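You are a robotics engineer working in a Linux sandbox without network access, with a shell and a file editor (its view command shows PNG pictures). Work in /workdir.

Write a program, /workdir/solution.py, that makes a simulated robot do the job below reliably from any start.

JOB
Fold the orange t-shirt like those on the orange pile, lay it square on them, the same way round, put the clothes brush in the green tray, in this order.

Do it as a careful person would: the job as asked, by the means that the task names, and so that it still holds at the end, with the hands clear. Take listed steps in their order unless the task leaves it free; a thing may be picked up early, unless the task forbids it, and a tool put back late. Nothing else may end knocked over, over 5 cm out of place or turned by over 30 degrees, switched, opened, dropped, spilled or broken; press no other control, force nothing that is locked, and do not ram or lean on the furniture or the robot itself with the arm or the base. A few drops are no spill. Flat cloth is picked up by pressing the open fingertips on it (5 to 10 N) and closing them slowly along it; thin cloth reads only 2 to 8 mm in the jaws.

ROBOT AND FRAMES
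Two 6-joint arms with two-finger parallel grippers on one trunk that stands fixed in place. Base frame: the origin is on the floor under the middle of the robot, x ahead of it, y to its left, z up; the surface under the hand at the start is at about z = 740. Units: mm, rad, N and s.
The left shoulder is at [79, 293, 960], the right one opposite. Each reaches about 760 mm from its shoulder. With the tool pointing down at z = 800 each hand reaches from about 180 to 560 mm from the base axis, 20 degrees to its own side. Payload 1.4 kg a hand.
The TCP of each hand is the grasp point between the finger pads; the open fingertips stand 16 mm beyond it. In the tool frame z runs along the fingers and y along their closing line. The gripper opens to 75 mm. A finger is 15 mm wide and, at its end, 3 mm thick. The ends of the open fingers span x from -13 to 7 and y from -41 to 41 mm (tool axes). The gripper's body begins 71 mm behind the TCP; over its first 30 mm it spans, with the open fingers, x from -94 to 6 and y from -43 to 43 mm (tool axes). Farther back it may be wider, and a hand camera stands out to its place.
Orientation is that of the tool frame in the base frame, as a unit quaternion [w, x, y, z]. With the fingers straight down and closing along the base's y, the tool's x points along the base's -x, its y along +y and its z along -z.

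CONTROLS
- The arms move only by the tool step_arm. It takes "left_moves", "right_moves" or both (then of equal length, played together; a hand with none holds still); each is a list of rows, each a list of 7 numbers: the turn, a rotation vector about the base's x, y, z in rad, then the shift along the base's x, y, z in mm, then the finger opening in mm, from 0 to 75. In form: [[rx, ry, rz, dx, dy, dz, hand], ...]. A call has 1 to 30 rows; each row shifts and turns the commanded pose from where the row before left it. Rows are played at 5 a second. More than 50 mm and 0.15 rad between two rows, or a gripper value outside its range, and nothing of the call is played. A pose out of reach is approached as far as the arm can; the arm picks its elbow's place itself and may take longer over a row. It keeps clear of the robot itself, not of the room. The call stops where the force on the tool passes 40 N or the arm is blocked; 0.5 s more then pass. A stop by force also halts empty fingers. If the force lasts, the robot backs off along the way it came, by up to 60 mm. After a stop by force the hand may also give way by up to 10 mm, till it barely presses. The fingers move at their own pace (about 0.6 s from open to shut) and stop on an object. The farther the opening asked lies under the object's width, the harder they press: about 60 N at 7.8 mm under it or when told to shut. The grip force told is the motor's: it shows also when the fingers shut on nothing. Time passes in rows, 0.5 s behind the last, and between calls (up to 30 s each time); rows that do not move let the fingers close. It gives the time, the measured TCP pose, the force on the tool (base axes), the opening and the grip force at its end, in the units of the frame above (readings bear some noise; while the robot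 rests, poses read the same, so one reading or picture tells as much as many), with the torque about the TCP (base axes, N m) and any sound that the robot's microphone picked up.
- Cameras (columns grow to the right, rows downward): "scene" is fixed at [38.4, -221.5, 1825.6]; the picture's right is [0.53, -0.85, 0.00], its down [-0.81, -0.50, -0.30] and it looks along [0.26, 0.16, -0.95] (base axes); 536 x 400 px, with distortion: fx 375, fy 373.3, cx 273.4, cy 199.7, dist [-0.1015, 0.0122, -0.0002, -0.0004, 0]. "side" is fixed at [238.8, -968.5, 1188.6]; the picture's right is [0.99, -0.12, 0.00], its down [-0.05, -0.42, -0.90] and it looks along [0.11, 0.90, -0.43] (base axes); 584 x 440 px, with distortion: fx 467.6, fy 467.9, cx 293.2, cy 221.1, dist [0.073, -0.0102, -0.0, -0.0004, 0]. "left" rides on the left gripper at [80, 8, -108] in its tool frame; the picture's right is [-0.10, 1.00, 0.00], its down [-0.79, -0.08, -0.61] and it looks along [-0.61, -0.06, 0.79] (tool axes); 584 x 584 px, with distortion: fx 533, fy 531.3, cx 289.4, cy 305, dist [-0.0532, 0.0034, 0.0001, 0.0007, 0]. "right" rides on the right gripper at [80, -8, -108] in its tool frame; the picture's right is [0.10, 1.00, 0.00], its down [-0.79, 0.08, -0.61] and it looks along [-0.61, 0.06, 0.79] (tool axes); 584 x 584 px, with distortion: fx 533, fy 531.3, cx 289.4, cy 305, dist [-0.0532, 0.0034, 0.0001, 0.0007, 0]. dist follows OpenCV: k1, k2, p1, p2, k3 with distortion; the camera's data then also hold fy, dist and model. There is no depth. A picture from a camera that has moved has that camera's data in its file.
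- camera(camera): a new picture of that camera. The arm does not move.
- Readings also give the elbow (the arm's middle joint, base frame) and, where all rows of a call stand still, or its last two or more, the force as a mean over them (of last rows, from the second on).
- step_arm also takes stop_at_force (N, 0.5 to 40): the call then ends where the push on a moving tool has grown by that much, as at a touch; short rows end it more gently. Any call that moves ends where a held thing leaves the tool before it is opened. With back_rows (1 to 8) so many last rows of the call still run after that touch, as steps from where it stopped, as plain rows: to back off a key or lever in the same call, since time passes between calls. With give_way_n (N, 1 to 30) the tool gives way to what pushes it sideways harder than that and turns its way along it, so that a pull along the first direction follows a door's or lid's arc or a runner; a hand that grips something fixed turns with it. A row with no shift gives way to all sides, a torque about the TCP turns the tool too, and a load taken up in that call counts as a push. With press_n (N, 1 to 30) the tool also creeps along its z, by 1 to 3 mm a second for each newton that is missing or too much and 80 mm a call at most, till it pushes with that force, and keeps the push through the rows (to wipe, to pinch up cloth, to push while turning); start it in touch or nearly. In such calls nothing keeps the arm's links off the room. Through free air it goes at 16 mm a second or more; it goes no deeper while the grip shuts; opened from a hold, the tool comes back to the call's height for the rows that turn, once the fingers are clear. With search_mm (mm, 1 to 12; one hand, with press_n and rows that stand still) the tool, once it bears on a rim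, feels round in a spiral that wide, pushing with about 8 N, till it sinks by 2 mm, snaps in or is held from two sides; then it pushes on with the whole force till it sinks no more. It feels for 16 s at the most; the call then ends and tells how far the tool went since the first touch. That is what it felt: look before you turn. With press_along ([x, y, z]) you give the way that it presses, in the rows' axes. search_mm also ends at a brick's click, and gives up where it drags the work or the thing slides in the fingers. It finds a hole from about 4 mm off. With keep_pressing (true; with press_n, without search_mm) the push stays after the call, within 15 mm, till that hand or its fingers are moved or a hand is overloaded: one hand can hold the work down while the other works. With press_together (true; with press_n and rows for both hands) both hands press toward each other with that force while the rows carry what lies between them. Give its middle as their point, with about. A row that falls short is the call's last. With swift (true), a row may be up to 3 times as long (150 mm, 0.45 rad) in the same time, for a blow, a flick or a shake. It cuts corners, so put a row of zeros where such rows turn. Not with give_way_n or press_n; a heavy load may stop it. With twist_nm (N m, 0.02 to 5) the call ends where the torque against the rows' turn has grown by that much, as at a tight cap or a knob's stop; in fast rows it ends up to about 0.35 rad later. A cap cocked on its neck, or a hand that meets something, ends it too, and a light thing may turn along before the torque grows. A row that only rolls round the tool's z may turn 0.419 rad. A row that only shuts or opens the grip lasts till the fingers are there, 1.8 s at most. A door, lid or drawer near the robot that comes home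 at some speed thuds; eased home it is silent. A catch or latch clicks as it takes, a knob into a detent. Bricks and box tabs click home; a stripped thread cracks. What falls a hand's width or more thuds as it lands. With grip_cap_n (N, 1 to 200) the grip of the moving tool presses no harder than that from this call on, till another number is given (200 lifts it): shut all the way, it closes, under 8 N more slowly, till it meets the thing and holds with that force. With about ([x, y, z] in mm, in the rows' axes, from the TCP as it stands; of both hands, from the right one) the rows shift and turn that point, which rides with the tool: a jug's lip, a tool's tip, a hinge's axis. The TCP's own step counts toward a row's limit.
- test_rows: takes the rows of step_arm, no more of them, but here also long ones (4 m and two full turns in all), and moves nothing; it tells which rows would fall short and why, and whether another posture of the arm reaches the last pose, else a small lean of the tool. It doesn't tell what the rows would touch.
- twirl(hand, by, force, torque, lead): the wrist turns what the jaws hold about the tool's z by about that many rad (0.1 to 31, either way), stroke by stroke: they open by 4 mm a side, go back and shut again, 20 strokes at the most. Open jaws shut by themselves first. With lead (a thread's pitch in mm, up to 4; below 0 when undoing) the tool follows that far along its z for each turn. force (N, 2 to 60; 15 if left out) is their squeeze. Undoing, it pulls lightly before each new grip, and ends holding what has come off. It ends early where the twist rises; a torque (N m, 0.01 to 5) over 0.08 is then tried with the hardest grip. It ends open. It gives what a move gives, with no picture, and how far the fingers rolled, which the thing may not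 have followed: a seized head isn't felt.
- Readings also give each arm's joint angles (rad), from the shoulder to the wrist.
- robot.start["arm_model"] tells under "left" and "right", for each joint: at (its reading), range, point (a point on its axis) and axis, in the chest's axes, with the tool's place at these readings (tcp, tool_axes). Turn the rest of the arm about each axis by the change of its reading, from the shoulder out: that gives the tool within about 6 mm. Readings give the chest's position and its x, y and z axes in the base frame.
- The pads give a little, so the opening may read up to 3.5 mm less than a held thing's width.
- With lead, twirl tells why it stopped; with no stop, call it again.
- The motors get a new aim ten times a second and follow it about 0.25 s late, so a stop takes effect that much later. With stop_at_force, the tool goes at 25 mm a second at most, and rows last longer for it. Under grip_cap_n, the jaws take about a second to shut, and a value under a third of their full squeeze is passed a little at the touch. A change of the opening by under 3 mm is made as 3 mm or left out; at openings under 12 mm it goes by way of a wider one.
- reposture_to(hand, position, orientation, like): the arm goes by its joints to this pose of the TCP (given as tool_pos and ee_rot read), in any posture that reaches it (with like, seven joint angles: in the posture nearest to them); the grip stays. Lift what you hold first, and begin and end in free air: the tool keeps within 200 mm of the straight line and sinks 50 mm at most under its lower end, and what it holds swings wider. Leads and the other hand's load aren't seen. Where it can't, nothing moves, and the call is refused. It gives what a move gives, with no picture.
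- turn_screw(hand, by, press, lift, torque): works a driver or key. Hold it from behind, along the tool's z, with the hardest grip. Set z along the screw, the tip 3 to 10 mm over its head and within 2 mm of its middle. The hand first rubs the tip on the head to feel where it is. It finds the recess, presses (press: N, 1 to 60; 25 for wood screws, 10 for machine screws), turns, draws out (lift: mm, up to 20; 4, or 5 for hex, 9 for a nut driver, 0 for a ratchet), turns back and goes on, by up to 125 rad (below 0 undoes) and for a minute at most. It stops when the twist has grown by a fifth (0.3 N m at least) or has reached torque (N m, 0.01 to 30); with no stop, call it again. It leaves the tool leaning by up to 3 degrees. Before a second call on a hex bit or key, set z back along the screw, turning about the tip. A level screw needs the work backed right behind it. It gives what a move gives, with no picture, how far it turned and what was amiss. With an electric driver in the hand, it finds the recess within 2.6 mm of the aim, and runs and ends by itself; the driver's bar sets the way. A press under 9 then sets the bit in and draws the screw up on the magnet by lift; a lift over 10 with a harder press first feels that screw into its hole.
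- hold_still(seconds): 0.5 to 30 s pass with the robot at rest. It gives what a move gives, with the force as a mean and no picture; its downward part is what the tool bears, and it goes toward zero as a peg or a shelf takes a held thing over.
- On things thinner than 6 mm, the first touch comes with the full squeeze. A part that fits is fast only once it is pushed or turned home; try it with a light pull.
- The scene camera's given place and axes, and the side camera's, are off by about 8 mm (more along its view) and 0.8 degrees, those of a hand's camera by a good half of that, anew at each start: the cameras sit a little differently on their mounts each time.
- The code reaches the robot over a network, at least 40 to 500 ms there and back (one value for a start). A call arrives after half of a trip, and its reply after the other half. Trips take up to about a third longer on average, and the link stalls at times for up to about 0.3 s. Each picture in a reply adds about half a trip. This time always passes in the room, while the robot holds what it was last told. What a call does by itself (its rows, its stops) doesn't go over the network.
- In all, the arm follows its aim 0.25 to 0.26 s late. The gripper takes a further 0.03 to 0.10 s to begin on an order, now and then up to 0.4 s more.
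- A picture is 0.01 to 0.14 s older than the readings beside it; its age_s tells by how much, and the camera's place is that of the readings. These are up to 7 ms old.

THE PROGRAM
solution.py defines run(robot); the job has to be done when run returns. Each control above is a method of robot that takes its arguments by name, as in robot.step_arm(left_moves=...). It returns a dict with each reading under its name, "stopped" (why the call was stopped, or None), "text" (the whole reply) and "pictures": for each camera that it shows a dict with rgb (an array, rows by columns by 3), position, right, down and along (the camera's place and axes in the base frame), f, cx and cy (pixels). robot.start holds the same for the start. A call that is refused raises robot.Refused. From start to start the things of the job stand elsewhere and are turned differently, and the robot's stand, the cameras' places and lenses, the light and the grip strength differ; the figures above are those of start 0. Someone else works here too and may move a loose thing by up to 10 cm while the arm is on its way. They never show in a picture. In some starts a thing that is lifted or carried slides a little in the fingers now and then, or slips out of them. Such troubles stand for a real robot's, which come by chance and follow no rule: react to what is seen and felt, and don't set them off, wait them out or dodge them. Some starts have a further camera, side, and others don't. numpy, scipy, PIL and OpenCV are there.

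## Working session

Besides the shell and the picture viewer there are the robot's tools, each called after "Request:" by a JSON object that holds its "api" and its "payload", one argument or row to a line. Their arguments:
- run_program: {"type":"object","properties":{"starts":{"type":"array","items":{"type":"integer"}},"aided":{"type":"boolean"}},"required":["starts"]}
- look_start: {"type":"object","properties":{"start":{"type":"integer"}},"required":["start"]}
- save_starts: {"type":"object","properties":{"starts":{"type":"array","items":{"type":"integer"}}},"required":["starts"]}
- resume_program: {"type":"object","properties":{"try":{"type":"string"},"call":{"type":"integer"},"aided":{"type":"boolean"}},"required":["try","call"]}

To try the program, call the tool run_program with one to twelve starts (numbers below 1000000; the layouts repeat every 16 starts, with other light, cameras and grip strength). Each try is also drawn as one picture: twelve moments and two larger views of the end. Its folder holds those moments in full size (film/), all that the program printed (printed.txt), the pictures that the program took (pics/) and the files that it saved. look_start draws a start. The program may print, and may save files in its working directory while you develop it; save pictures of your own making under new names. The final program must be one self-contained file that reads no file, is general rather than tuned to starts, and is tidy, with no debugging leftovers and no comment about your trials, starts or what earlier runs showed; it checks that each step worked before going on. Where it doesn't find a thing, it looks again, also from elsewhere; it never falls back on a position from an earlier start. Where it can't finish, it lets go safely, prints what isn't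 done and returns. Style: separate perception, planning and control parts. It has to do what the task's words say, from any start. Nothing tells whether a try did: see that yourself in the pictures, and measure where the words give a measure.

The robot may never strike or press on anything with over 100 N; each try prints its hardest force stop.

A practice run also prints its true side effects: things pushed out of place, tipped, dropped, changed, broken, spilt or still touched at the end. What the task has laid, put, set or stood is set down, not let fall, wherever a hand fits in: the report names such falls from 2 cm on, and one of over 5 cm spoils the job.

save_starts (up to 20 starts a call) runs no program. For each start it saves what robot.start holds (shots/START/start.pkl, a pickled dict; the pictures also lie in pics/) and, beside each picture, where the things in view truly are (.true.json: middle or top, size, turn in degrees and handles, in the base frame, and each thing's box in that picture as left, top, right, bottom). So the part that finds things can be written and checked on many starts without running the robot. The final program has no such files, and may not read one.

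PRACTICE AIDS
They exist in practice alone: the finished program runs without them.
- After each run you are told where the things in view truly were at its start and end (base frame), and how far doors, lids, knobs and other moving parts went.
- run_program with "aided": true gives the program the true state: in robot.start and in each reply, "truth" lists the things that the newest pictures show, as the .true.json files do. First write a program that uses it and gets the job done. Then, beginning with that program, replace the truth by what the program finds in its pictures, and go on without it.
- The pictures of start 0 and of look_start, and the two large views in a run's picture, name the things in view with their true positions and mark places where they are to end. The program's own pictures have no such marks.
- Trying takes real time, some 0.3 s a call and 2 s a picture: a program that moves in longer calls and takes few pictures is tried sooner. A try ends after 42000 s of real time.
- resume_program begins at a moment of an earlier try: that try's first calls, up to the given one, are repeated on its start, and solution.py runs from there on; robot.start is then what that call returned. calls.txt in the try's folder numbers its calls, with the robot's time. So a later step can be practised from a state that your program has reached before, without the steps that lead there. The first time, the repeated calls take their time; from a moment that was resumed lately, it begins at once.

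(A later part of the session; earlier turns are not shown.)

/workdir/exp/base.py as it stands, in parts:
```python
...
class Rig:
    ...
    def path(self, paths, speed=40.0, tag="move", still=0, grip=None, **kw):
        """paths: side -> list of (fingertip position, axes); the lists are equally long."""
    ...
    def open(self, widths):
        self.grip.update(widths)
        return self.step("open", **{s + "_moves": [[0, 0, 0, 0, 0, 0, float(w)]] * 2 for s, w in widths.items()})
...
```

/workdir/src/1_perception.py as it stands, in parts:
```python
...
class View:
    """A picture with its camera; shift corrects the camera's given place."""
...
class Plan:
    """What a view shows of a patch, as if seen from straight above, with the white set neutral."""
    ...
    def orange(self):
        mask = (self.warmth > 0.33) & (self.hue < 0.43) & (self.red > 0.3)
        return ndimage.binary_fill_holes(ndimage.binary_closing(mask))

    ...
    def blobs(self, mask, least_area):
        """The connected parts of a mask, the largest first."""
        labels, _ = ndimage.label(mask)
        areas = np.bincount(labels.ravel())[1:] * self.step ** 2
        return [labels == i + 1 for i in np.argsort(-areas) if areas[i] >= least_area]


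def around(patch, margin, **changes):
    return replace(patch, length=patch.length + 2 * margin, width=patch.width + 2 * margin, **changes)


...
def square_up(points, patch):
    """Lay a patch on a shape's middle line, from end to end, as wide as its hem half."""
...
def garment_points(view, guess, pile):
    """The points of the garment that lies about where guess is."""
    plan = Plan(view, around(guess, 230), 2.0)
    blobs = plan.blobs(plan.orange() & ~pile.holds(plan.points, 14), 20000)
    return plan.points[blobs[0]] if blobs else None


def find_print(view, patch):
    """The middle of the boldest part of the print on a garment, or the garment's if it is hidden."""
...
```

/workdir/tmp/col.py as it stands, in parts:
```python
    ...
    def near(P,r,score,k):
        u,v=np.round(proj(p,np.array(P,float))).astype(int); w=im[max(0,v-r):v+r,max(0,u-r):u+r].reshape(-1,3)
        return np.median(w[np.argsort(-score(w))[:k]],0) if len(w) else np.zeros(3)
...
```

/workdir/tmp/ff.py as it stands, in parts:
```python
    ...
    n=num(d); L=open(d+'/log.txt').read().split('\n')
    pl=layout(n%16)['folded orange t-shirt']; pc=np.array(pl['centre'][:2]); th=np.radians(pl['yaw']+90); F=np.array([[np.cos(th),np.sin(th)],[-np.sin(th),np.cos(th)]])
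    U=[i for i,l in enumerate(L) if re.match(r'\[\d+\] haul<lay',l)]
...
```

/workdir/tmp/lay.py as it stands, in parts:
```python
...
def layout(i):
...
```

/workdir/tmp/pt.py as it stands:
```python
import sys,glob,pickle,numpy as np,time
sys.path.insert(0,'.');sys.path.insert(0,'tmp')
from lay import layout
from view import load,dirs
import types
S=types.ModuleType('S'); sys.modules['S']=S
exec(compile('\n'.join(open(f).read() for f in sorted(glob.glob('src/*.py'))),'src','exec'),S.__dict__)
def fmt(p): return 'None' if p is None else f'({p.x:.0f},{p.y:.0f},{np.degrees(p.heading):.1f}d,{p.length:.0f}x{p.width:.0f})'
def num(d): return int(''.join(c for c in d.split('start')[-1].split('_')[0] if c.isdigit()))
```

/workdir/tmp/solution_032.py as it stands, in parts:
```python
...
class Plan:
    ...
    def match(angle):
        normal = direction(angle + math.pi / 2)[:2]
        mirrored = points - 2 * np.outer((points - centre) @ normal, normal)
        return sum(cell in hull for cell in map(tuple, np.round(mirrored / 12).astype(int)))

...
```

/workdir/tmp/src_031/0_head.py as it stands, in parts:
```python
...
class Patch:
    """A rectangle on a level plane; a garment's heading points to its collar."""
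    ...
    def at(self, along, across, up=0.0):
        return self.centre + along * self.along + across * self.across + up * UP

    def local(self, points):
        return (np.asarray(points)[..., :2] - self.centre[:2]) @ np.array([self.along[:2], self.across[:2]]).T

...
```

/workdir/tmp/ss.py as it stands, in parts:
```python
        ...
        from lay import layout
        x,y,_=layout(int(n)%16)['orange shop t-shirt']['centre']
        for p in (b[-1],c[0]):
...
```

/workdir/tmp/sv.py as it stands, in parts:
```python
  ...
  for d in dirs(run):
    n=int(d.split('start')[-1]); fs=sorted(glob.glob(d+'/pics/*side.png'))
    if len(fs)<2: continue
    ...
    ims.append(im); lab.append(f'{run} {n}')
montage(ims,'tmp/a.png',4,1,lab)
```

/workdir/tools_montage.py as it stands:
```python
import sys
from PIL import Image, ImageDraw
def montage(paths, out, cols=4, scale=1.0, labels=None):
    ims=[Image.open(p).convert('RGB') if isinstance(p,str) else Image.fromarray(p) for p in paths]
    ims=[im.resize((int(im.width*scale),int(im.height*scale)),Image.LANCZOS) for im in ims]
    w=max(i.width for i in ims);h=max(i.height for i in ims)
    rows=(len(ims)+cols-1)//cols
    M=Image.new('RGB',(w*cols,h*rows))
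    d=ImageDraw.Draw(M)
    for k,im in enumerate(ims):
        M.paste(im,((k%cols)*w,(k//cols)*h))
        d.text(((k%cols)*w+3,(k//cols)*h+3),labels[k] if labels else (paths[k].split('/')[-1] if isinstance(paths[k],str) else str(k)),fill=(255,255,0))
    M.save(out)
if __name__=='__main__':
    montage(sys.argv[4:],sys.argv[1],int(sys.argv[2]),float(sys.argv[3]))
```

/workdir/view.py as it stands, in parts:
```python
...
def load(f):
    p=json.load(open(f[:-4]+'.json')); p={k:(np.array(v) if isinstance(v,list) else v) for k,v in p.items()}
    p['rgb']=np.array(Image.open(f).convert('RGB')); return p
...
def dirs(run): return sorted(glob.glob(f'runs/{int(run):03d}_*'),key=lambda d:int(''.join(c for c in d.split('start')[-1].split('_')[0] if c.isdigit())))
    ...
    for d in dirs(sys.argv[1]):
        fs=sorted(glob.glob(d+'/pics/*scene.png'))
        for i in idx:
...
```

View /workdir/runs/032_start200/film.png

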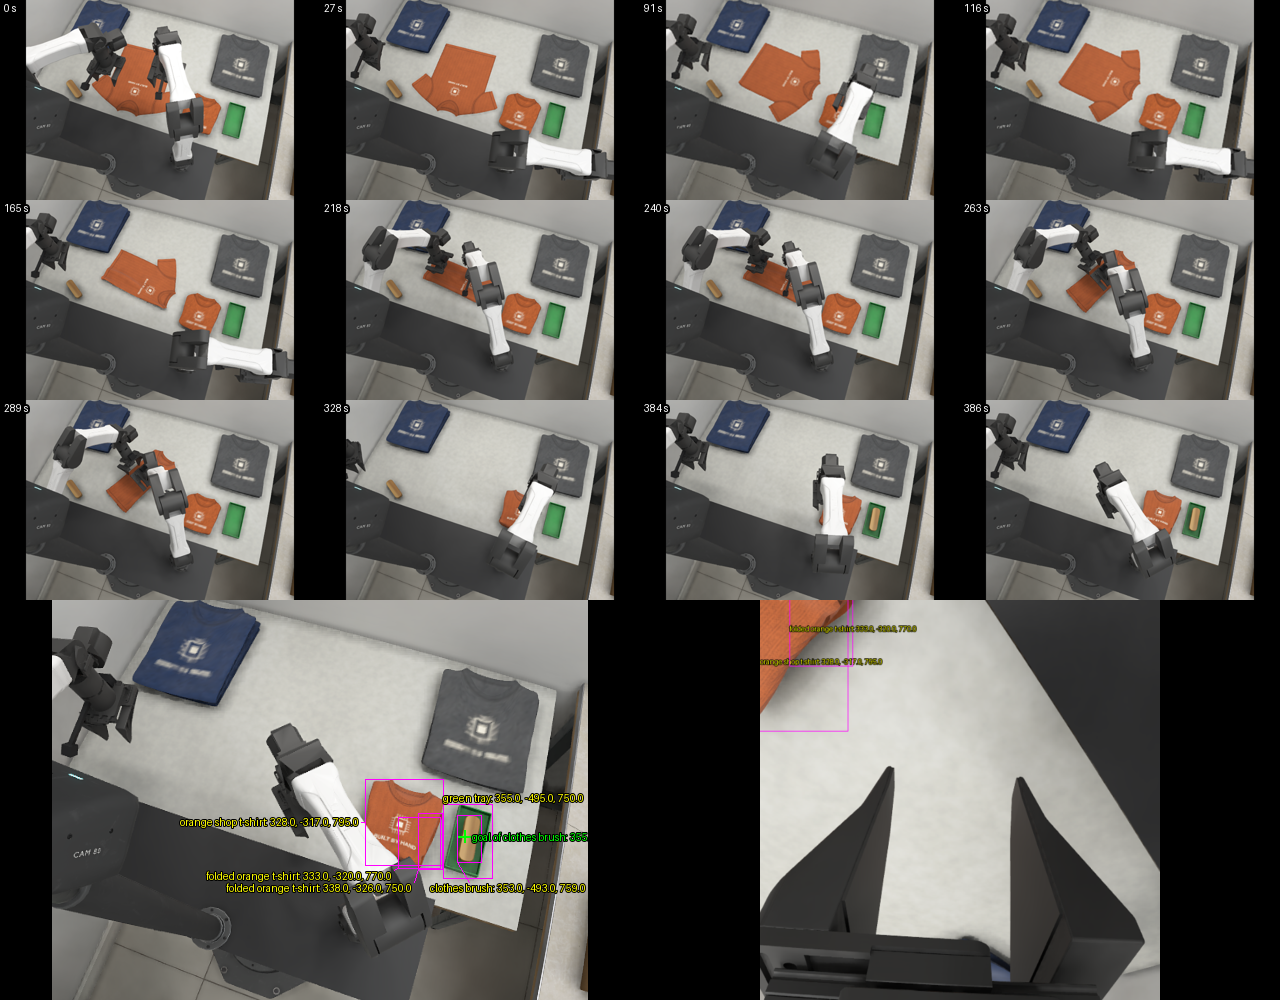

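```bash
cd /workdir && cat > tmp/fin.py <<'EOF'
"""fin.py RUN: packet on the pile (least hidden late scene picture), in the true pile's frame; edges relative to the pile's"""
import sys,os,glob
sys.path.insert(0,'tmp')
from pt import *
import cv2
from scipy import ndimage
from tools_montage import montage
H=150; N=300
def plan(f,patch,shift=0.0): return S.Plan(S.View(load(f),shift),S.replace(patch,length=2*H,width=2*H),1.0)
def blob(p):
    b=p.blobs(ndimage.binary_opening(p.orange(),iterations=2)&(p.red>0.0),8000)
    b=[x for x in b if x[H,H]]
    return b[0] if b else None
def img(p): return (np.clip(np.dstack([p.red,p.green,p.blue])[::-1,::-1],0,1.1)*225).astype(np.uint8).copy()
ims=[];lab=[]
for d in dirs(sys.argv[1]):
    n=num(d)
    if sys.argv[2:] and str(n) not in sys.argv[2].split(','): continue
    pl=layout(n%16)['folded orange t-shirt']; pile=S.Patch(*pl['centre'][:2],np.radians(pl['yaw']+90),199,180,781.0)
    fs=sorted(glob.glob(d+'/pics/*scene.png'))
    flat=[S.garment_points(S.View(load(f)),S.Patch(*layout(n%16)['orange shop t-shirt']['centre'][:2],0,300,300),S.around(pile,30)) is not None for f in fs]
    early=[f for f,x in zip(fs,flat) if x][1:8]; late=fs[max(i for i,x in enumerate(flat) if x)+1:][-7:]
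    def area(f,z):
        b=blob(plan(f,S.replace(pile,z=z))); return 0 if b is None or b.sum()>48000 else b.sum()
    fb=max(early,key=lambda f:area(f,781.0)); fc=max(late,key=lambda f:area(f,800.0))
    off=pile.at(-22,0)-S.find_print(S.View(load(fb)),pile); off[2]=0
    p0=plan(fb,pile,off); p1=plan(fc,S.replace(pile,z=797.0),off); out=[]
    for p in (p0,p1):
        o=blob(p); lit=o&(p.red>0.72*np.median(p.red[o])); lit=ndimage.binary_fill_holes(ndimage.binary_closing(ndimage.binary_opening(lit,iterations=2),iterations=5))
        q=pile.local(p.points[lit]); lo,hi=np.percentile(q,[0.2,99.8],axis=0); out.append(np.r_[hi[0],lo[0],hi[1],lo[1]])
    box=S.square_up(p1.points[lit],S.replace(pile,z=797.0))
    e=out[1]-out[0]
    print(n,f'L{n%16}',f'pile {out[0].round()} packet {out[1].round()} | edges far,near,left,right {e.round()} size {(e[0]-e[1]):.0f},{(e[2]-e[3]):.0f} turn {np.degrees(box.heading-pile.heading):.0f}',fc[-13:-10])
    im=img(p1); cv2.rectangle(im,(H-90,H-100),(H+90,H+100),(0,0,255),1); ims.append(im); lab.append(str(n))
    sd=sorted(glob.glob(d+'/pics/*side.png'))
montage(ims,'tmp/a.png',6,1,lab)
EOF
python3 tmp/fin.py 032
```

```text
200 L8 pile [ 91. -92.  86. -85.] packet [ 98. -85.  96. -83.] | edges far,near,left,right [ 7.  7. 10.  2.] size 0,8 turn 3 151
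201 L9 pile [ 96. -92.  94. -78.] packet [ 94. -97.  91. -92.] | edges far,near,left,right [ -2.  -5.  -3. -14.] size 3,11 turn -2 141
202 L10 pile [101. -88.  89. -81.] packet [106. -94.  94. -75.] | edges far,near,left,right [ 5. -6.  5.  6.] size 11,-1 turn 3 126
203 L11 pile [ 98. -89.  92. -80.] packet [107. -89.  83. -83.] | edges far,near,left,right [ 9.  0. -9. -3.] size 9,-6 turn -1 126
204 L12 pile [ 96. -94.  92. -81.] packet [ 97. -93.  89. -98.] | edges far,near,left,right [  1.   1.  -3. -17.] size 0,14 turn -3 137
205 L13 pile [ 95. -92.  91. -80.] packet [ 95. -99. 100. -94.] | edges far,near,left,right [ -0.  -7.   9. -14.] size 7,23 turn 2 129
206 L14 pile [ 92. -90.  87. -84.] packet [104. -81.  85. -86.] | edges far,near,left,right [12.  9. -2. -2.] size 3,0 turn -4 129
207 L15 pile [ 96. -92.  92. -81.] packet [ 98. -97.  92. -89.] | edges far,near,left,right [ 2. -5.  0. -8.] size 7,8 turn 1 151
208 L0 pile [ 96. -88.  89. -83.] packet [  96. -101.   91.  -90.] | edges far,near,left,right [ -0. -13.   2.  -7.] size 13,9 turn -2 127
209 L1 pile [ 98. -88.  92. -78.] packet [103. -91.  89. -79.] | edges far,near,left,right [ 5. -3. -3. -1.] size 8,-2 turn 1 124
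210 L2 pile [100. -88.  92. -83.] packet [109. -86.  97. -79.] | edges far,near,left,right [9. 2. 5. 4.] size 7,1 turn 3 126
211 L3 pile [ 94. -94.  90. -82.] packet [  96. -104.  103.  -77.] | edges far,near,left,right [  2. -10.  13.   5.] size 12,8 turn 5 134
```

View /workdir/tmp/a.png

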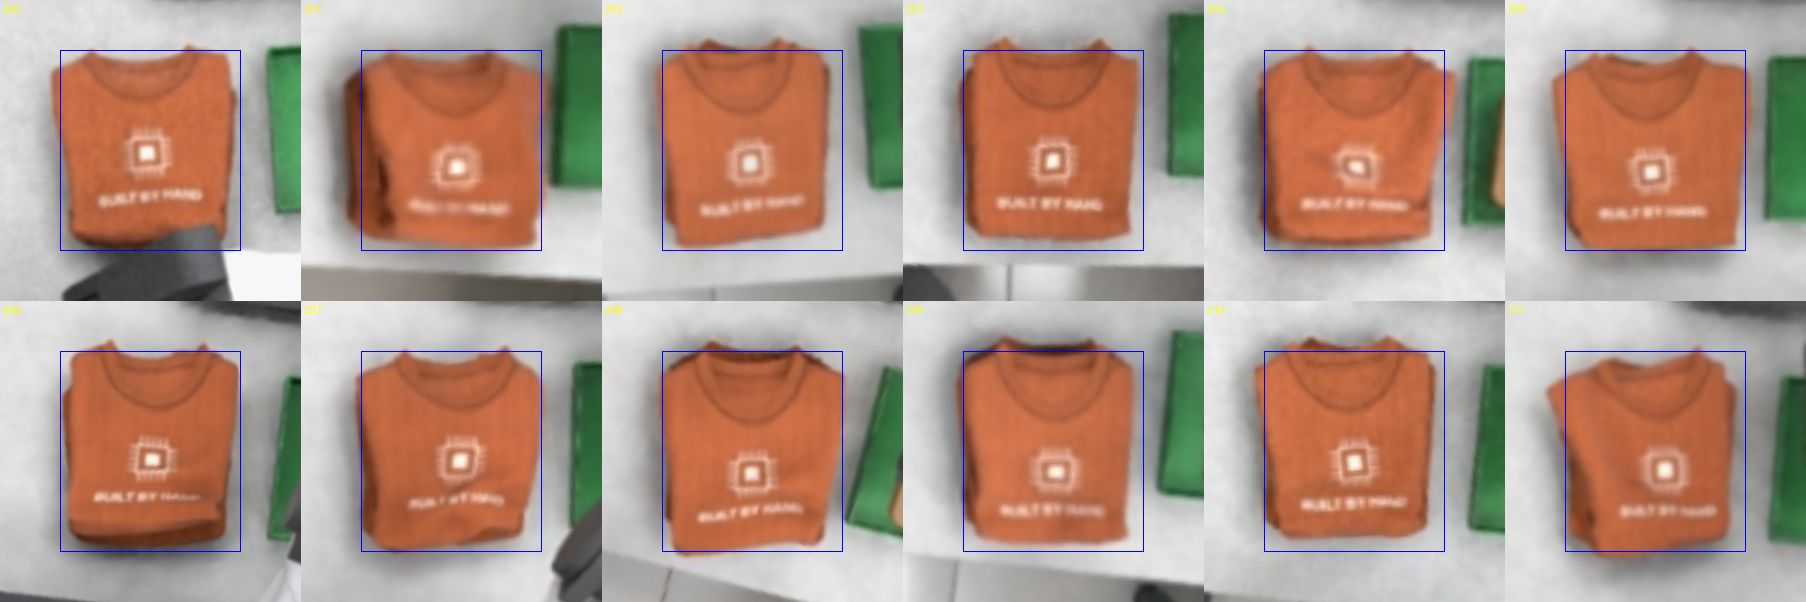

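```bash
cd /workdir
cat > tmp/tz2.py <<'EOF'
import re,ast,sys
sys.path.insert(0,'tmp')
from pt import *
def I(a): return ','.join(f'{x:.0f}' for x in np.ravel(a))
for run in sys.argv[1:]:
  for d in dirs(run):
    n=num(d); L=open(d+'/log.txt').read().split('\n')
    pl=layout(n%16)['folded orange t-shirt']; pc=np.array(pl['centre'][:2]); th=np.radians(pl['yaw']+90); F=np.array([[np.cos(th),np.sin(th)],[-np.sin(th),np.cos(th)]])
    C=[i for i,l in enumerate(L) if re.match(r'\[\d+\] camera scene lay_on_pile',l)]
    if not C: continue
    held=ast.literal_eval(L[C[-1]+1]); t=[ast.literal_eval(l) for l in L if l.startswith('{')][-1]
    c=np.array(t['corners']); q=np.c_[(c[:,:2]-pc)@F.T,c[:,2]]; near=q[q[:,0]<0]; near=near[np.argsort(-near[:,1])]
    h=[l for l in L[:C[-1]] if 'haul' in l][-1]
    print(run,n,f'L{n%16}','held',held['top_z'],'end',t['top_z'],'near',I(near[0]),'|',I(near[-1]),'|',' '.join(f'z{a.split()[2]} [{b}]' for a,b in re.findall(r'\| [lr]\d+ \[([-\d ]+)\] \[([-\d ]+)\]',h)))
EOF
python3 tmp/tz2.py 027 029 030
```

```text
027 96 L0 held 815.0 end 815.0 near -103,84,795 | -91,-67,795 | z804 [-69  44  18] z796 [ 73  38 -15]
027 98 L2 held 816.0 end 816.0 near -84,76,794 | -88,-66,796 | z812 [-78  45  19] z797 [ 84  41 -18]
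027 100 L4 held 819.0 end 819.0 near -85,86,804 | -86,-59,798 | z818 [-77  53  24] z799 [ 76  41 -17]
027 101 L5 held 819.0 end 819.0 near -97,80,804 | -83,-70,792 | z809 [-81  44  19] z800 [ 74  40 -17]
027 102 L6 held 820.0 end 820.0 near -106,84,788 | -111,-70,805 | z810 [-101   44   20] z800 [ 79  44 -18]
027 105 L9 held 820.0 end 820.0 near -101,68,809 | -87,-78,797 | z809 [-82  44  19] z800 [ 94  43 -19]
027 106 L10 held 816.0 end 816.0 near -103,67,797 | -98,-65,800 | z812 [-89  44  20] z801 [ 76  43 -18]
027 110 L14 held 813.0 end 813.0 near -82,82,785 | -98,-63,803 | z811 [-83  45  12] z797 [ 87  41 -17]
027 111 L15 held 819.0 end 819.0 near -92,73,797 | -81,-58,793 | z815 [-77  46  20] z801 [ 68  39 -16]
027 115 L3 held 840.0 end 840.0 near -69,66,814 | -80,-67,799 | z806 [-99  44  19] z800 [ 82  43 -19]
027 119 L7 held 821.0 end 821.0 near -99,66,802 | -71,-77,796 | z807 [-75  44  18] z796 [ 99  42 -18]
029 104 L8 held 814.0 end 814.0 near -97,82,796 | -90,-57,802 | z809 [-85  44  18] z800 [ 70  38 -11]
029 107 L11 held 815.0 end 815.0 near -91,82,792 | -96,-68,797 | z811 [-84  45  19] z799 [ 91  43 -18]
029 108 L12 held 824.0 end 824.0 near -91,85,793 | -90,-68,801 | z815 [-77  47  21] z798 [ 77  42 -17]
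029 115 L3 held 830.0 end 830.0 near -83,83,800 | -71,-63,798 | z806 [-85  44  19] z800 [ 95  43 -19]
029 117 L5 held 816.0 end 816.0 near -103,85,805 | -85,-65,792 | z812 [-79  45  19] z795 [ 74  39 -17]
029 118 L6 held 815.0 end 815.0 near -93,86,806 | -95,-66,798 | z809 [-98  45  20] z799 [ 81  44 -18]
029 119 L7 held 823.0 end 823.0 near -90,71,804 | -69,-72,809 | z805 [-77  44  18] z797 [ 99  43 -18]
029 121 L9 held 816.0 end 816.0 near -102,76,804 | -91,-69,806 | z806 [-83  44  19] z800 [ 93  43 -19]
029 135 L7 held 818.0 end 818.0 near -97,61,805 | -71,-72,795 | z807 [-77  44  18] z798 [ 98  43 -18]
029 151 L7 held 819.0 end 819.0 near -103,75,807 | -79,-68,804 | z805 [-76  44  18] z796 [ 99  43 -18]
030 115 L3 held 823.0 end 823.0 near -92,71,797 | -61,-68,791 | z811 [-75  45  19] z800 [104  43 -19]
030 123 L11 held 817.0 end 817.0 near -86,73,796 | -88,-75,801 | z807 [-84  45  20] z797 [ 90  43 -19]
030 131 L3 held 816.0 end 816.0 near -98,64,802 | -89,-73,793 | z810 [-85  44  19] z799 [ 95  43 -19]
030 133 L5 held 818.0 end 818.0 near -105,76,800 | -85,-80,792 | z810 [-79  45  19] z796 [ 73  39 -17]
030 134 L6 held 819.0 end 819.0 near -101,80,801 | -110,-68,804 | z810 [-101   44   20] z802 [ 78  44 -19]
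030 136 L8 held 815.0 end 815.0 near -88,71,790 | -90,-64,795 | z809 [-87  45  18] z797 [69 37 -9]
030 137 L9 held 821.0 end 821.0 near -94,68,813 | -96,-72,801 | z810 [-89  44  19] z803 [ 90  44 -19]
030 147 L3 held 821.0 end 821.0 near -96,72,801 | -87,-71,792 | z808 [-85  44  19] z801 [ 95  44 -19]
030 163 L3 held 829.0 end 829.0 near -101,59,818 | -89,-64,801 | z806 [-84  44  19] z798 [ 96  43 -19]
030 167 L7 held 819.0 end 818.0 near -111,63,797 | -80,-78,802 | z807 [-74  44  18] z796 [ 98  43 -18]
030 179 L3 held 816.0 end 816.0 near -115,74,799 | -93,-78,793 | z810 [-80  44  19] z801 [ 99  43 -19]
030 195 L3 held 832.0 end 832.0 near -102,64,825 | -80,-75,809 | z813 [-86  45  20] z799 [ 94  43 -20]
```

Request:
{"api": "run_program", "payload": {
  "starts": [212,213,214,215,216,217,218,219,220,221,222,223]
}}

```text
start 212: the program ran to its end; ended at 259 s after 114 calls; force stops 0; side effects: none; picture: runs/033_start212/film.png
truly, at the start (base frame, mm): orange shop t-shirt middle [562.0, -15.0, 742.0], its own corners (two of the hem, then the upper outer ends) [[772.0, -159.0, 742.0], [762.0, 142.0, 743.0], [453.0, 211.0, 743.0], [469.0, -249.0, 743.0]], the middle of its top edge [382.0, -21.0, 742.0], 100% lying open; clothes brush middle [419.0, 388.0, 755.0], turned -3.0 degrees; green tray top [505.0, -545.0, 744.0], turned -90.0 degrees; folded orange t-shirt middle [478.0, -362.0, 770.0], turned -85.0 degrees; folded orange t-shirt middle [485.0, -367.0, 750.0], turned -88.0 degrees; green tray middle [505.0, -545.0, 750.0], turned -90.0 degrees
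truly, at the end (base frame, mm): orange shop t-shirt middle [477.0, -357.0, 796.0], its own corners (two of the hem, then the upper outer ends) [[533.0, -321.0, 797.0], [576.0, -403.0, 786.0], [505.0, -309.0, 793.0], [550.0, -362.0, 797.0]], the middle of its top edge [569.0, -372.0, 787.0], 27% lying open; clothes brush middle [500.0, -543.0, 759.0], turned -92.0 degrees; green tray top [505.0, -545.0, 744.0], turned -90.0 degrees; folded orange t-shirt middle [478.0, -362.0, 770.0], turned -85.0 degrees; folded orange t-shirt middle [485.0, -367.0, 750.0], turned -88.0 degrees; green tray middle [505.0, -545.0, 750.0], turned -90.0 degrees

start 213: the program ran to its end; ended at 288 s after 120 calls; force stops 0; side effects: none; picture: runs/033_start213/film.png
truly, at the start (base frame, mm): orange shop t-shirt middle [462.0, 35.0, 742.0], its own corners (two of the hem, then the upper outer ends) [[672.0, -109.0, 742.0], [662.0, 192.0, 743.0], [353.0, 261.0, 743.0], [369.0, -199.0, 743.0]], the middle of its top edge [282.0, 29.0, 742.0], 100% lying open; clothes brush middle [415.0, 429.0, 755.0], turned -62.0 degrees; green tray top [405.0, -495.0, 744.0], turned -90.0 degrees; folded orange t-shirt middle [384.0, -318.0, 770.0], turned -87.0 degrees; folded orange t-shirt middle [391.0, -324.0, 750.0], turned -90.0 degrees; folded blue t-shirt middle [747.0, 401.0, 769.0], turned -89.0 degrees
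truly, at the end (base frame, mm): orange shop t-shirt middle [373.0, -318.0, 795.0], its own corners (two of the hem, then the upper outer ends) [[441.0, -266.0, 788.0], [473.0, -358.0, 786.0], [428.0, -292.0, 789.0], [425.0, -337.0, 801.0]], the middle of its top edge [466.0, -309.0, 786.0], 28% lying open; clothes brush middle [404.0, -494.0, 759.0], turned -91.0 degrees; green tray top [405.0, -495.0, 744.0], turned -90.0 degrees; folded orange t-shirt middle [384.0, -318.0, 770.0], turned -87.0 degrees; folded orange t-shirt middle [391.0, -324.0, 750.0], turned -90.0 degrees; green tray middle [405.0, -495.0, 750.0], turned -90.0 degrees

start 214: the program ran to its end; ended at 298 s after 124 calls; force stops 0; side effects: none; picture: runs/033_start214/film.png
truly, at the start (base frame, mm): orange shop t-shirt middle [562.0, 85.0, 742.0], its own corners (two of the hem, then the upper outer ends) [[772.0, -59.0, 742.0], [762.0, 242.0, 743.0], [453.0, 311.0, 743.0], [469.0, -149.0, 743.0]], the middle of its top edge [382.0, 79.0, 742.0], 100% lying open; clothes brush middle [483.0, 399.0, 755.0], turned 127.0 degrees; green tray top [505.0, -445.0, 744.0], turned -90.0 degrees; folded orange t-shirt middle [495.0, -268.0, 770.0], turned -98.0 degrees; folded orange t-shirt middle [498.0, -275.0, 750.0], turned -100.0 degrees
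truly, at the end (base frame, mm): orange shop t-shirt middle [480.0, -261.0, 794.0], its own corners (two of the hem, then the upper outer ends) [[554.0, -226.0, 783.0], [543.0, -318.0, 795.0], [528.0, -276.0, 786.0], [530.0, -299.0, 801.0]], the middle of its top edge [578.0, -279.0, 782.0], 31% lying open; clothes brush middle [507.0, -442.0, 759.0], turned 95.0 degrees; green tray top [505.0, -445.0, 744.0], turned -90.0 degrees; folded orange t-shirt middle [495.0, -268.0, 770.0], turned -98.0 degrees; folded orange t-shirt middle [498.0, -275.0, 750.0], turned -100.0 degrees; green tray middle [505.0, -445.0, 750.0], turned -90.0 degrees

start 215: the program ran to its end; ended at 299 s after 126 calls; force stops 0; side effects: none; picture: runs/033_start215/film.png
truly, at the start (base frame, mm): orange shop t-shirt middle [462.0, 185.0, 742.0], its own corners (two of the hem, then the upper outer ends) [[672.0, 41.0, 742.0], [662.0, 342.0, 743.0], [353.0, 411.0, 743.0], [369.0, -49.0, 743.0]], the middle of its top edge [282.0, 179.0, 742.0], 100% lying open; clothes brush middle [413.0, 521.0, 755.0], turned 136.0 degrees; green tray top [405.0, -345.0, 744.0], turned -90.0 degrees; folded orange t-shirt middle [382.0, -177.0, 770.0], turned -83.0 degrees; folded orange t-shirt middle [389.0, -180.0, 750.0], turned -85.0 degrees; green tray middle [405.0, -345.0, 750.0], turned -90.0 degrees
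truly, at the end (base frame, mm): orange shop t-shirt middle [341.0, -190.0, 797.0], its own corners (two of the hem, then the upper outer ends) [[406.0, -145.0, 790.0], [375.0, -241.0, 800.0], [391.0, -170.0, 804.0], [393.0, -178.0, 808.0]], the middle of its top edge [442.0, -169.0, 782.0], 29% lying open; clothes brush middle [403.0, -348.0, 759.0], turned 89.0 degrees; green tray top [405.0, -345.0, 744.0], turned -90.0 degrees; green tray middle [405.0, -345.0, 750.0], turned -90.0 degrees; folded orange t-shirt middle [382.0, -177.0, 770.0], turned -83.0 degrees; folded orange t-shirt middle [389.0, -180.0, 750.0], turned -85.0 degrees

start 216: the program ran to its end; ended at 289 s after 126 calls; force stops 0; side effects: none; picture: runs/033_start216/film.png
truly, at the start (base frame, mm): orange shop t-shirt middle [412.0, 35.0, 742.0], its own corners (two of the hem, then the upper outer ends) [[622.0, -109.0, 742.0], [612.0, 192.0, 743.0], [303.0, 261.0, 743.0], [319.0, -199.0, 743.0]], the middle of its top edge [232.0, 29.0, 742.0], 100% lying open; clothes brush middle [251.0, 339.0, 755.0], turned 148.0 degrees; green tray top [355.0, -495.0, 744.0], turned -90.0 degrees; folded orange t-shirt middle [333.0, -319.0, 770.0], turned -93.0 degrees; folded orange t-shirt middle [338.0, -326.0, 750.0], turned -96.0 degrees; green tray middle [355.0, -495.0, 750.0], turned -90.0 degrees
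truly, at the end (base frame, mm): orange shop t-shirt middle [325.0, -322.0, 794.0], its own corners (two of the hem, then the upper outer ends) [[408.0, -317.0, 791.0], [417.0, -362.0, 787.0], [376.0, -283.0, 792.0], [368.0, -365.0, 797.0]], the middle of its top edge [419.0, -327.0, 787.0], 26% lying open; clothes brush middle [354.0, -494.0, 759.0], turned 92.0 degrees; green tray top [355.0, -495.0, 744.0], turned -90.0 degrees; green tray middle [355.0, -495.0, 750.0], turned -90.0 degrees; folded orange t-shirt middle [333.0, -319.0, 770.0], turned -93.0 degrees; folded orange t-shirt middle [338.0, -326.0, 750.0], turned -96.0 degrees

start 217: the program ran to its end; ended at 294 s after 117 calls; force stops 0; side effects: none; picture: runs/033_start217/film.png
truly, at the start (base frame, mm): orange shop t-shirt middle [562.0, 135.0, 742.0], its own corners (two of the hem, then the upper outer ends) [[772.0, -9.0, 742.0], [762.0, 292.0, 743.0], [453.0, 361.0, 743.0], [469.0, -99.0, 743.0]], the middle of its top edge [382.0, 129.0, 742.0], 100% lying open; clothes brush middle [456.0, 459.0, 755.0], turned 80.0 degrees; green tray top [505.0, -395.0, 744.0], turned -90.0 degrees; folded orange t-shirt middle [454.0, -214.0, 770.0], turned -87.0 degrees; folded orange t-shirt middle [461.0, -221.0, 750.0], turned -89.0 degrees
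truly, at the end (base frame, mm): orange shop t-shirt middle [443.0, -211.0, 795.0], its own corners (two of the hem, then the upper outer ends) [[521.0, -150.0, 785.0], [535.0, -242.0, 788.0], [477.0, -191.0, 786.0], [487.0, -262.0, 810.0]], the middle of its top edge [537.0, -193.0, 782.0], 27% lying open; clothes brush middle [502.0, -393.0, 759.0], turned 93.0 degrees; green tray top [505.0, -395.0, 744.0], turned -90.0 degrees; green tray middle [505.0, -395.0, 750.0], turned -90.0 degrees; folded orange t-shirt middle [454.0, -215.0, 770.0], turned -87.0 degrees; folded orange t-shirt middle [461.0, -221.0, 750.0], turned -89.0 degrees

start 218: the program ran to its end; ended at 335 s after 124 calls; force stops 0; side effects: none; picture: runs/033_start218/film.png
truly, at the start (base frame, mm): orange shop t-shirt middle [512.0, 35.0, 742.0], its own corners (two of the hem, then the upper outer ends) [[722.0, -109.0, 742.0], [712.0, 192.0, 743.0], [403.0, 261.0, 743.0], [419.0, -199.0, 743.0]], the middle of its top edge [332.0, 29.0, 742.0], 100% lying open; clothes brush middle [400.0, 377.0, 755.0], turned 156.0 degrees; green tray top [455.0, -495.0, 744.0], turned -90.0 degrees; folded orange t-shirt middle [433.0, -318.0, 770.0], turned -94.0 degrees; folded orange t-shirt middle [438.0, -325.0, 750.0], turned -97.0 degrees
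truly, at the end (base frame, mm): orange shop t-shirt middle [427.0, -318.0, 796.0], its own corners (two of the hem, then the upper outer ends) [[488.0, -294.0, 789.0], [515.0, -383.0, 788.0], [484.0, -309.0, 789.0], [472.0, -359.0, 801.0]], the middle of its top edge [520.0, -324.0, 782.0], 27% lying open; clothes brush middle [455.0, -493.0, 759.0], turned 89.0 degrees; green tray top [455.0, -495.0, 744.0], turned -90.0 degrees; folded orange t-shirt middle [433.0, -318.0, 770.0], turned -94.0 degrees; green tray middle [455.0, -495.0, 750.0], turned -90.0 degrees; folded orange t-shirt middle [438.0, -325.0, 750.0], turned -97.0 degrees

start 219: the program ran to its end; ended at 316 s after 125 calls; force stops 0; side effects: none; picture: runs/033_start219/film.png
truly, at the start (base frame, mm): orange shop t-shirt middle [512.0, 135.0, 742.0], its own corners (two of the hem, then the upper outer ends) [[722.0, -9.0, 742.0], [712.0, 292.0, 743.0], [403.0, 361.0, 743.0], [419.0, -99.0, 743.0]], the middle of its top edge [332.0, 129.0, 742.0], 100% lying open; clothes brush middle [484.0, 485.0, 755.0], turned 75.0 degrees; green tray top [455.0, -395.0, 744.0], turned -90.0 degrees; folded orange t-shirt middle [404.0, -218.0, 770.0], turned -89.0 degrees; folded orange t-shirt middle [411.0, -224.0, 750.0], turned -92.0 degrees; green tray middle [455.0, -395.0, 750.0], turned -90.0 degrees
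truly, at the end (base frame, mm): orange shop t-shirt middle [395.0, -220.0, 793.0], its own corners (two of the hem, then the upper outer ends) [[488.0, -162.0, 791.0], [487.0, -256.0, 788.0], [424.0, -194.0, 786.0], [427.0, -282.0, 801.0]], the middle of its top edge [493.0, -219.0, 782.0], 28% lying open; clothes brush middle [456.0, -394.0, 759.0], turned 90.0 degrees; green tray top [455.0, -395.0, 744.0], turned -90.0 degrees; green tray middle [455.0, -395.0, 750.0], turned -90.0 degrees; folded orange t-shirt middle [404.0, -218.0, 770.0], turned -89.0 degrees; folded orange t-shirt middle [411.0, -224.0, 750.0], turned -92.0 degrees; crushed cardboard box middle [284.0, -850.0, 870.0], turned 0.0 degrees

start 220: the program ran to its end; ended at 283 s after 117 calls; force stops 0; side effects: none; picture: runs/033_start220/film.png
truly, at the start (base frame, mm): orange shop t-shirt middle [512.0, 35.0, 742.0], its own corners (two of the hem, then the upper outer ends) [[722.0, -109.0, 742.0], [712.0, 192.0, 743.0], [403.0, 261.0, 743.0], [419.0, -199.0, 743.0]], the middle of its top edge [332.0, 29.0, 742.0], 100% lying open; clothes brush middle [461.0, 353.0, 755.0], turned -67.0 degrees; green tray top [455.0, -495.0, 744.0], turned -90.0 degrees; folded orange t-shirt middle [438.0, -321.0, 770.0], turned -89.0 degrees; folded orange t-shirt middle [445.0, -327.0, 750.0], turned -91.0 degrees
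truly, at the end (base frame, mm): orange shop t-shirt middle [434.0, -323.0, 794.0], its own corners (two of the hem, then the upper outer ends) [[513.0, -291.0, 788.0], [532.0, -364.0, 791.0], [481.0, -312.0, 789.0], [483.0, -357.0, 801.0]], the middle of its top edge [525.0, -321.0, 785.0], 28% lying open; clothes brush middle [452.0, -494.0, 759.0], turned -94.0 degrees; green tray top [455.0, -495.0, 744.0], turned -90.0 degrees; folded orange t-shirt middle [438.0, -321.0, 770.0], turned -89.0 degrees; folded orange t-shirt middle [445.0, -327.0, 750.0], turned -91.0 degrees; green tray middle [455.0, -495.0, 750.0], turned -90.0 degrees

start 221: the program ran to its end; ended at 315 s after 144 calls; force stops 0; side effects: none; picture: runs/033_start221/film.png
truly, at the start (base frame, mm): orange shop t-shirt middle [462.0, 135.0, 742.0], its own corners (two of the hem, then the upper outer ends) [[672.0, -9.0, 742.0], [662.0, 292.0, 743.0], [353.0, 361.0, 743.0], [369.0, -99.0, 743.0]], the middle of its top edge [282.0, 129.0, 742.0], 100% lying open; clothes brush middle [435.0, 542.0, 755.0], turned -17.0 degrees; green tray top [405.0, -395.0, 744.0], turned -90.0 degrees; folded orange t-shirt middle [388.0, -221.0, 770.0], turned -89.0 degrees; folded orange t-shirt middle [395.0, -227.0, 750.0], turned -91.0 degrees; green tray middle [405.0, -395.0, 750.0], turned -90.0 degrees
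truly, at the end (base frame, mm): orange shop t-shirt middle [374.0, -225.0, 791.0], its own corners (two of the hem, then the upper outer ends) [[456.0, -106.0, 785.0], [461.0, -254.0, 788.0], [438.0, -208.0, 786.0], [410.0, -264.0, 794.0]], the middle of its top edge [472.0, -224.0, 782.0], 31% lying open; clothes brush middle [402.0, -394.0, 759.0], turned -91.0 degrees; green tray top [405.0, -395.0, 744.0], turned -90.0 degrees; green tray middle [405.0, -395.0, 750.0], turned -90.0 degrees; folded orange t-shirt middle [388.0, -221.0, 770.0], turned -89.0 degrees; folded orange t-shirt middle [395.0, -227.0, 750.0], turned -91.0 degrees; crushed cardboard box middle [234.0, -850.0, 870.0], turned 0.0 degrees

start 222: the program ran to its end; ended at 257 s after 116 calls; force stops 0; side effects: none; picture: runs/033_start222/film.png
truly, at the start (base frame, mm): orange shop t-shirt middle [412.0, 135.0, 742.0], its own corners (two of the hem, then the upper outer ends) [[622.0, -9.0, 742.0], [612.0, 292.0, 743.0], [303.0, 361.0, 743.0], [319.0, -99.0, 743.0]], the middle of its top edge [232.0, 129.0, 742.0], 100% lying open; clothes brush middle [256.0, 396.0, 755.0], turned -179.0 degrees; green tray top [355.0, -395.0, 744.0], turned -90.0 degrees; folded orange t-shirt middle [338.0, -214.0, 770.0], turned -83.0 degrees; folded orange t-shirt middle [345.0, -216.0, 750.0], turned -85.0 degrees; green tray middle [355.0, -395.0, 750.0], turned -90.0 degrees
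truly, at the end (base frame, mm): orange shop t-shirt middle [332.0, -209.0, 794.0], its own corners (two of the hem, then the upper outer ends) [[395.0, -165.0, 784.0], [433.0, -228.0, 788.0], [361.0, -178.0, 794.0], [396.0, -239.0, 793.0]], the middle of its top edge [430.0, -212.0, 786.0], 28% lying open; clothes brush middle [350.0, -393.0, 759.0], turned 90.0 degrees; green tray top [355.0, -395.0, 744.0], turned -90.0 degrees; green tray middle [355.0, -395.0, 750.0], turned -90.0 degrees; crushed cardboard box middle [184.0, -850.0, 870.0], turned 0.0 degrees; folded orange t-shirt middle [338.0, -214.0, 770.0], turned -83.0 degrees; folded orange t-shirt middle [345.0, -217.0, 750.0], turned -85.0 degrees

start 223: the program ran to its end; ended at 262 s after 115 calls; force stops 0; side effects: none; picture: runs/033_start223/film.png
truly, at the start (base frame, mm): orange shop t-shirt middle [462.0, -15.0, 742.0], its own corners (two of the hem, then the upper outer ends) [[672.0, -159.0, 742.0], [662.0, 142.0, 743.0], [353.0, 211.0, 743.0], [369.0, -249.0, 743.0]], the middle of its top edge [282.0, -21.0, 742.0], 100% lying open; clothes brush middle [451.0, 314.0, 755.0], turned -77.0 degrees; green tray top [405.0, -545.0, 744.0], turned -90.0 degrees; folded orange t-shirt middle [395.0, -363.0, 770.0], turned -89.0 degrees; folded orange t-shirt middle [402.0, -369.0, 750.0], turned -91.0 degrees; green tray middle [405.0, -545.0, 750.0], turned -90.0 degrees
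truly, at the end (base frame, mm): orange shop t-shirt middle [390.0, -362.0, 796.0], its own corners (two of the hem, then the upper outer ends) [[446.0, -339.0, 798.0], [484.0, -367.0, 787.0], [440.0, -332.0, 799.0], [452.0, -393.0, 802.0]], the middle of its top edge [486.0, -374.0, 792.0], 26% lying open; clothes brush middle [403.0, -546.0, 759.0], turned -90.0 degrees; green tray top [405.0, -545.0, 744.0], turned -90.0 degrees; folded orange t-shirt middle [395.0, -363.0, 770.0], turned -89.0 degrees; folded orange t-shirt middle [402.0, -369.0, 750.0], turned -91.0 degrees; green tray middle [405.0, -545.0, 750.0], turned -90.0 degrees
```

```bash
cd /workdir; cmp solution.py tmp/solution_032.py; grep -H . runs/033_start*/printed.txt | head; python3 tmp/fin.py 033
```

```text
212 L4 pile [ 98. -88.  88. -86.] packet [103. -86.  99. -84.] | edges far,near,left,right [ 5.  2. 11.  2.] size 3,9 turn 1 120
213 L5 pile [101. -89.  92. -80.] packet [ 102. -101.  103.  -93.] | edges far,near,left,right [  1. -12.  11. -13.] size 13,24 turn 7 134
214 L6 pile [ 97. -88.  92. -78.] packet [ 98. -98. 111. -92.] | edges far,near,left,right [  1. -10.  19. -14.] size 11,33 turn 5 137
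215 L7 pile [102. -88.  94. -81.] packet [ 103. -126.  109. -100.] | edges far,near,left,right [  1. -38.  15. -19.] size 39,34 turn 9 141
216 L8 pile [ 96. -91.  89. -84.] packet [ 97. -92.  88. -88.] | edges far,near,left,right [ 1. -1. -1. -4.] size 2,3 turn -1 139
217 L9 pile [ 93. -91.  92. -77.] packet [100. -97.  96. -75.] | edges far,near,left,right [ 7. -6.  4.  2.] size 13,2 turn 3 131
218 L10 pile [ 99. -90.  91. -82.] packet [102. -94.  89. -95.] | edges far,near,left,right [  3.  -4.  -2. -13.] size 7,11 turn -2 140
219 L11 pile [ 97. -90.  90. -80.] packet [102. -93.  96. -85.] | edges far,near,left,right [ 5. -3.  6. -5.] size 8,11 turn 4 141
220 L12 pile [ 99. -87.  92. -79.] packet [103. -88.  95. -93.] | edges far,near,left,right [  4.  -1.   3. -14.] size 5,17 turn 0 133
221 L13 pile [103. -90.  94. -81.] packet [ 101.  -99.  119. -101.] | edges far,near,left,right [ -2.  -9.  25. -20.] size 7,45 turn 5 161
222 L14 pile [ 93. -92.  88. -81.] packet [101. -88.  95. -79.] | edges far,near,left,right [8. 4. 7. 2.] size 4,5 turn 0 130
223 L15 pile [ 93. -93.  91. -80.] packet [ 96. -96.  90. -91.] | edges far,near,left,right [  3.  -3.  -1. -11.] size 6,10 turn 0 128
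```

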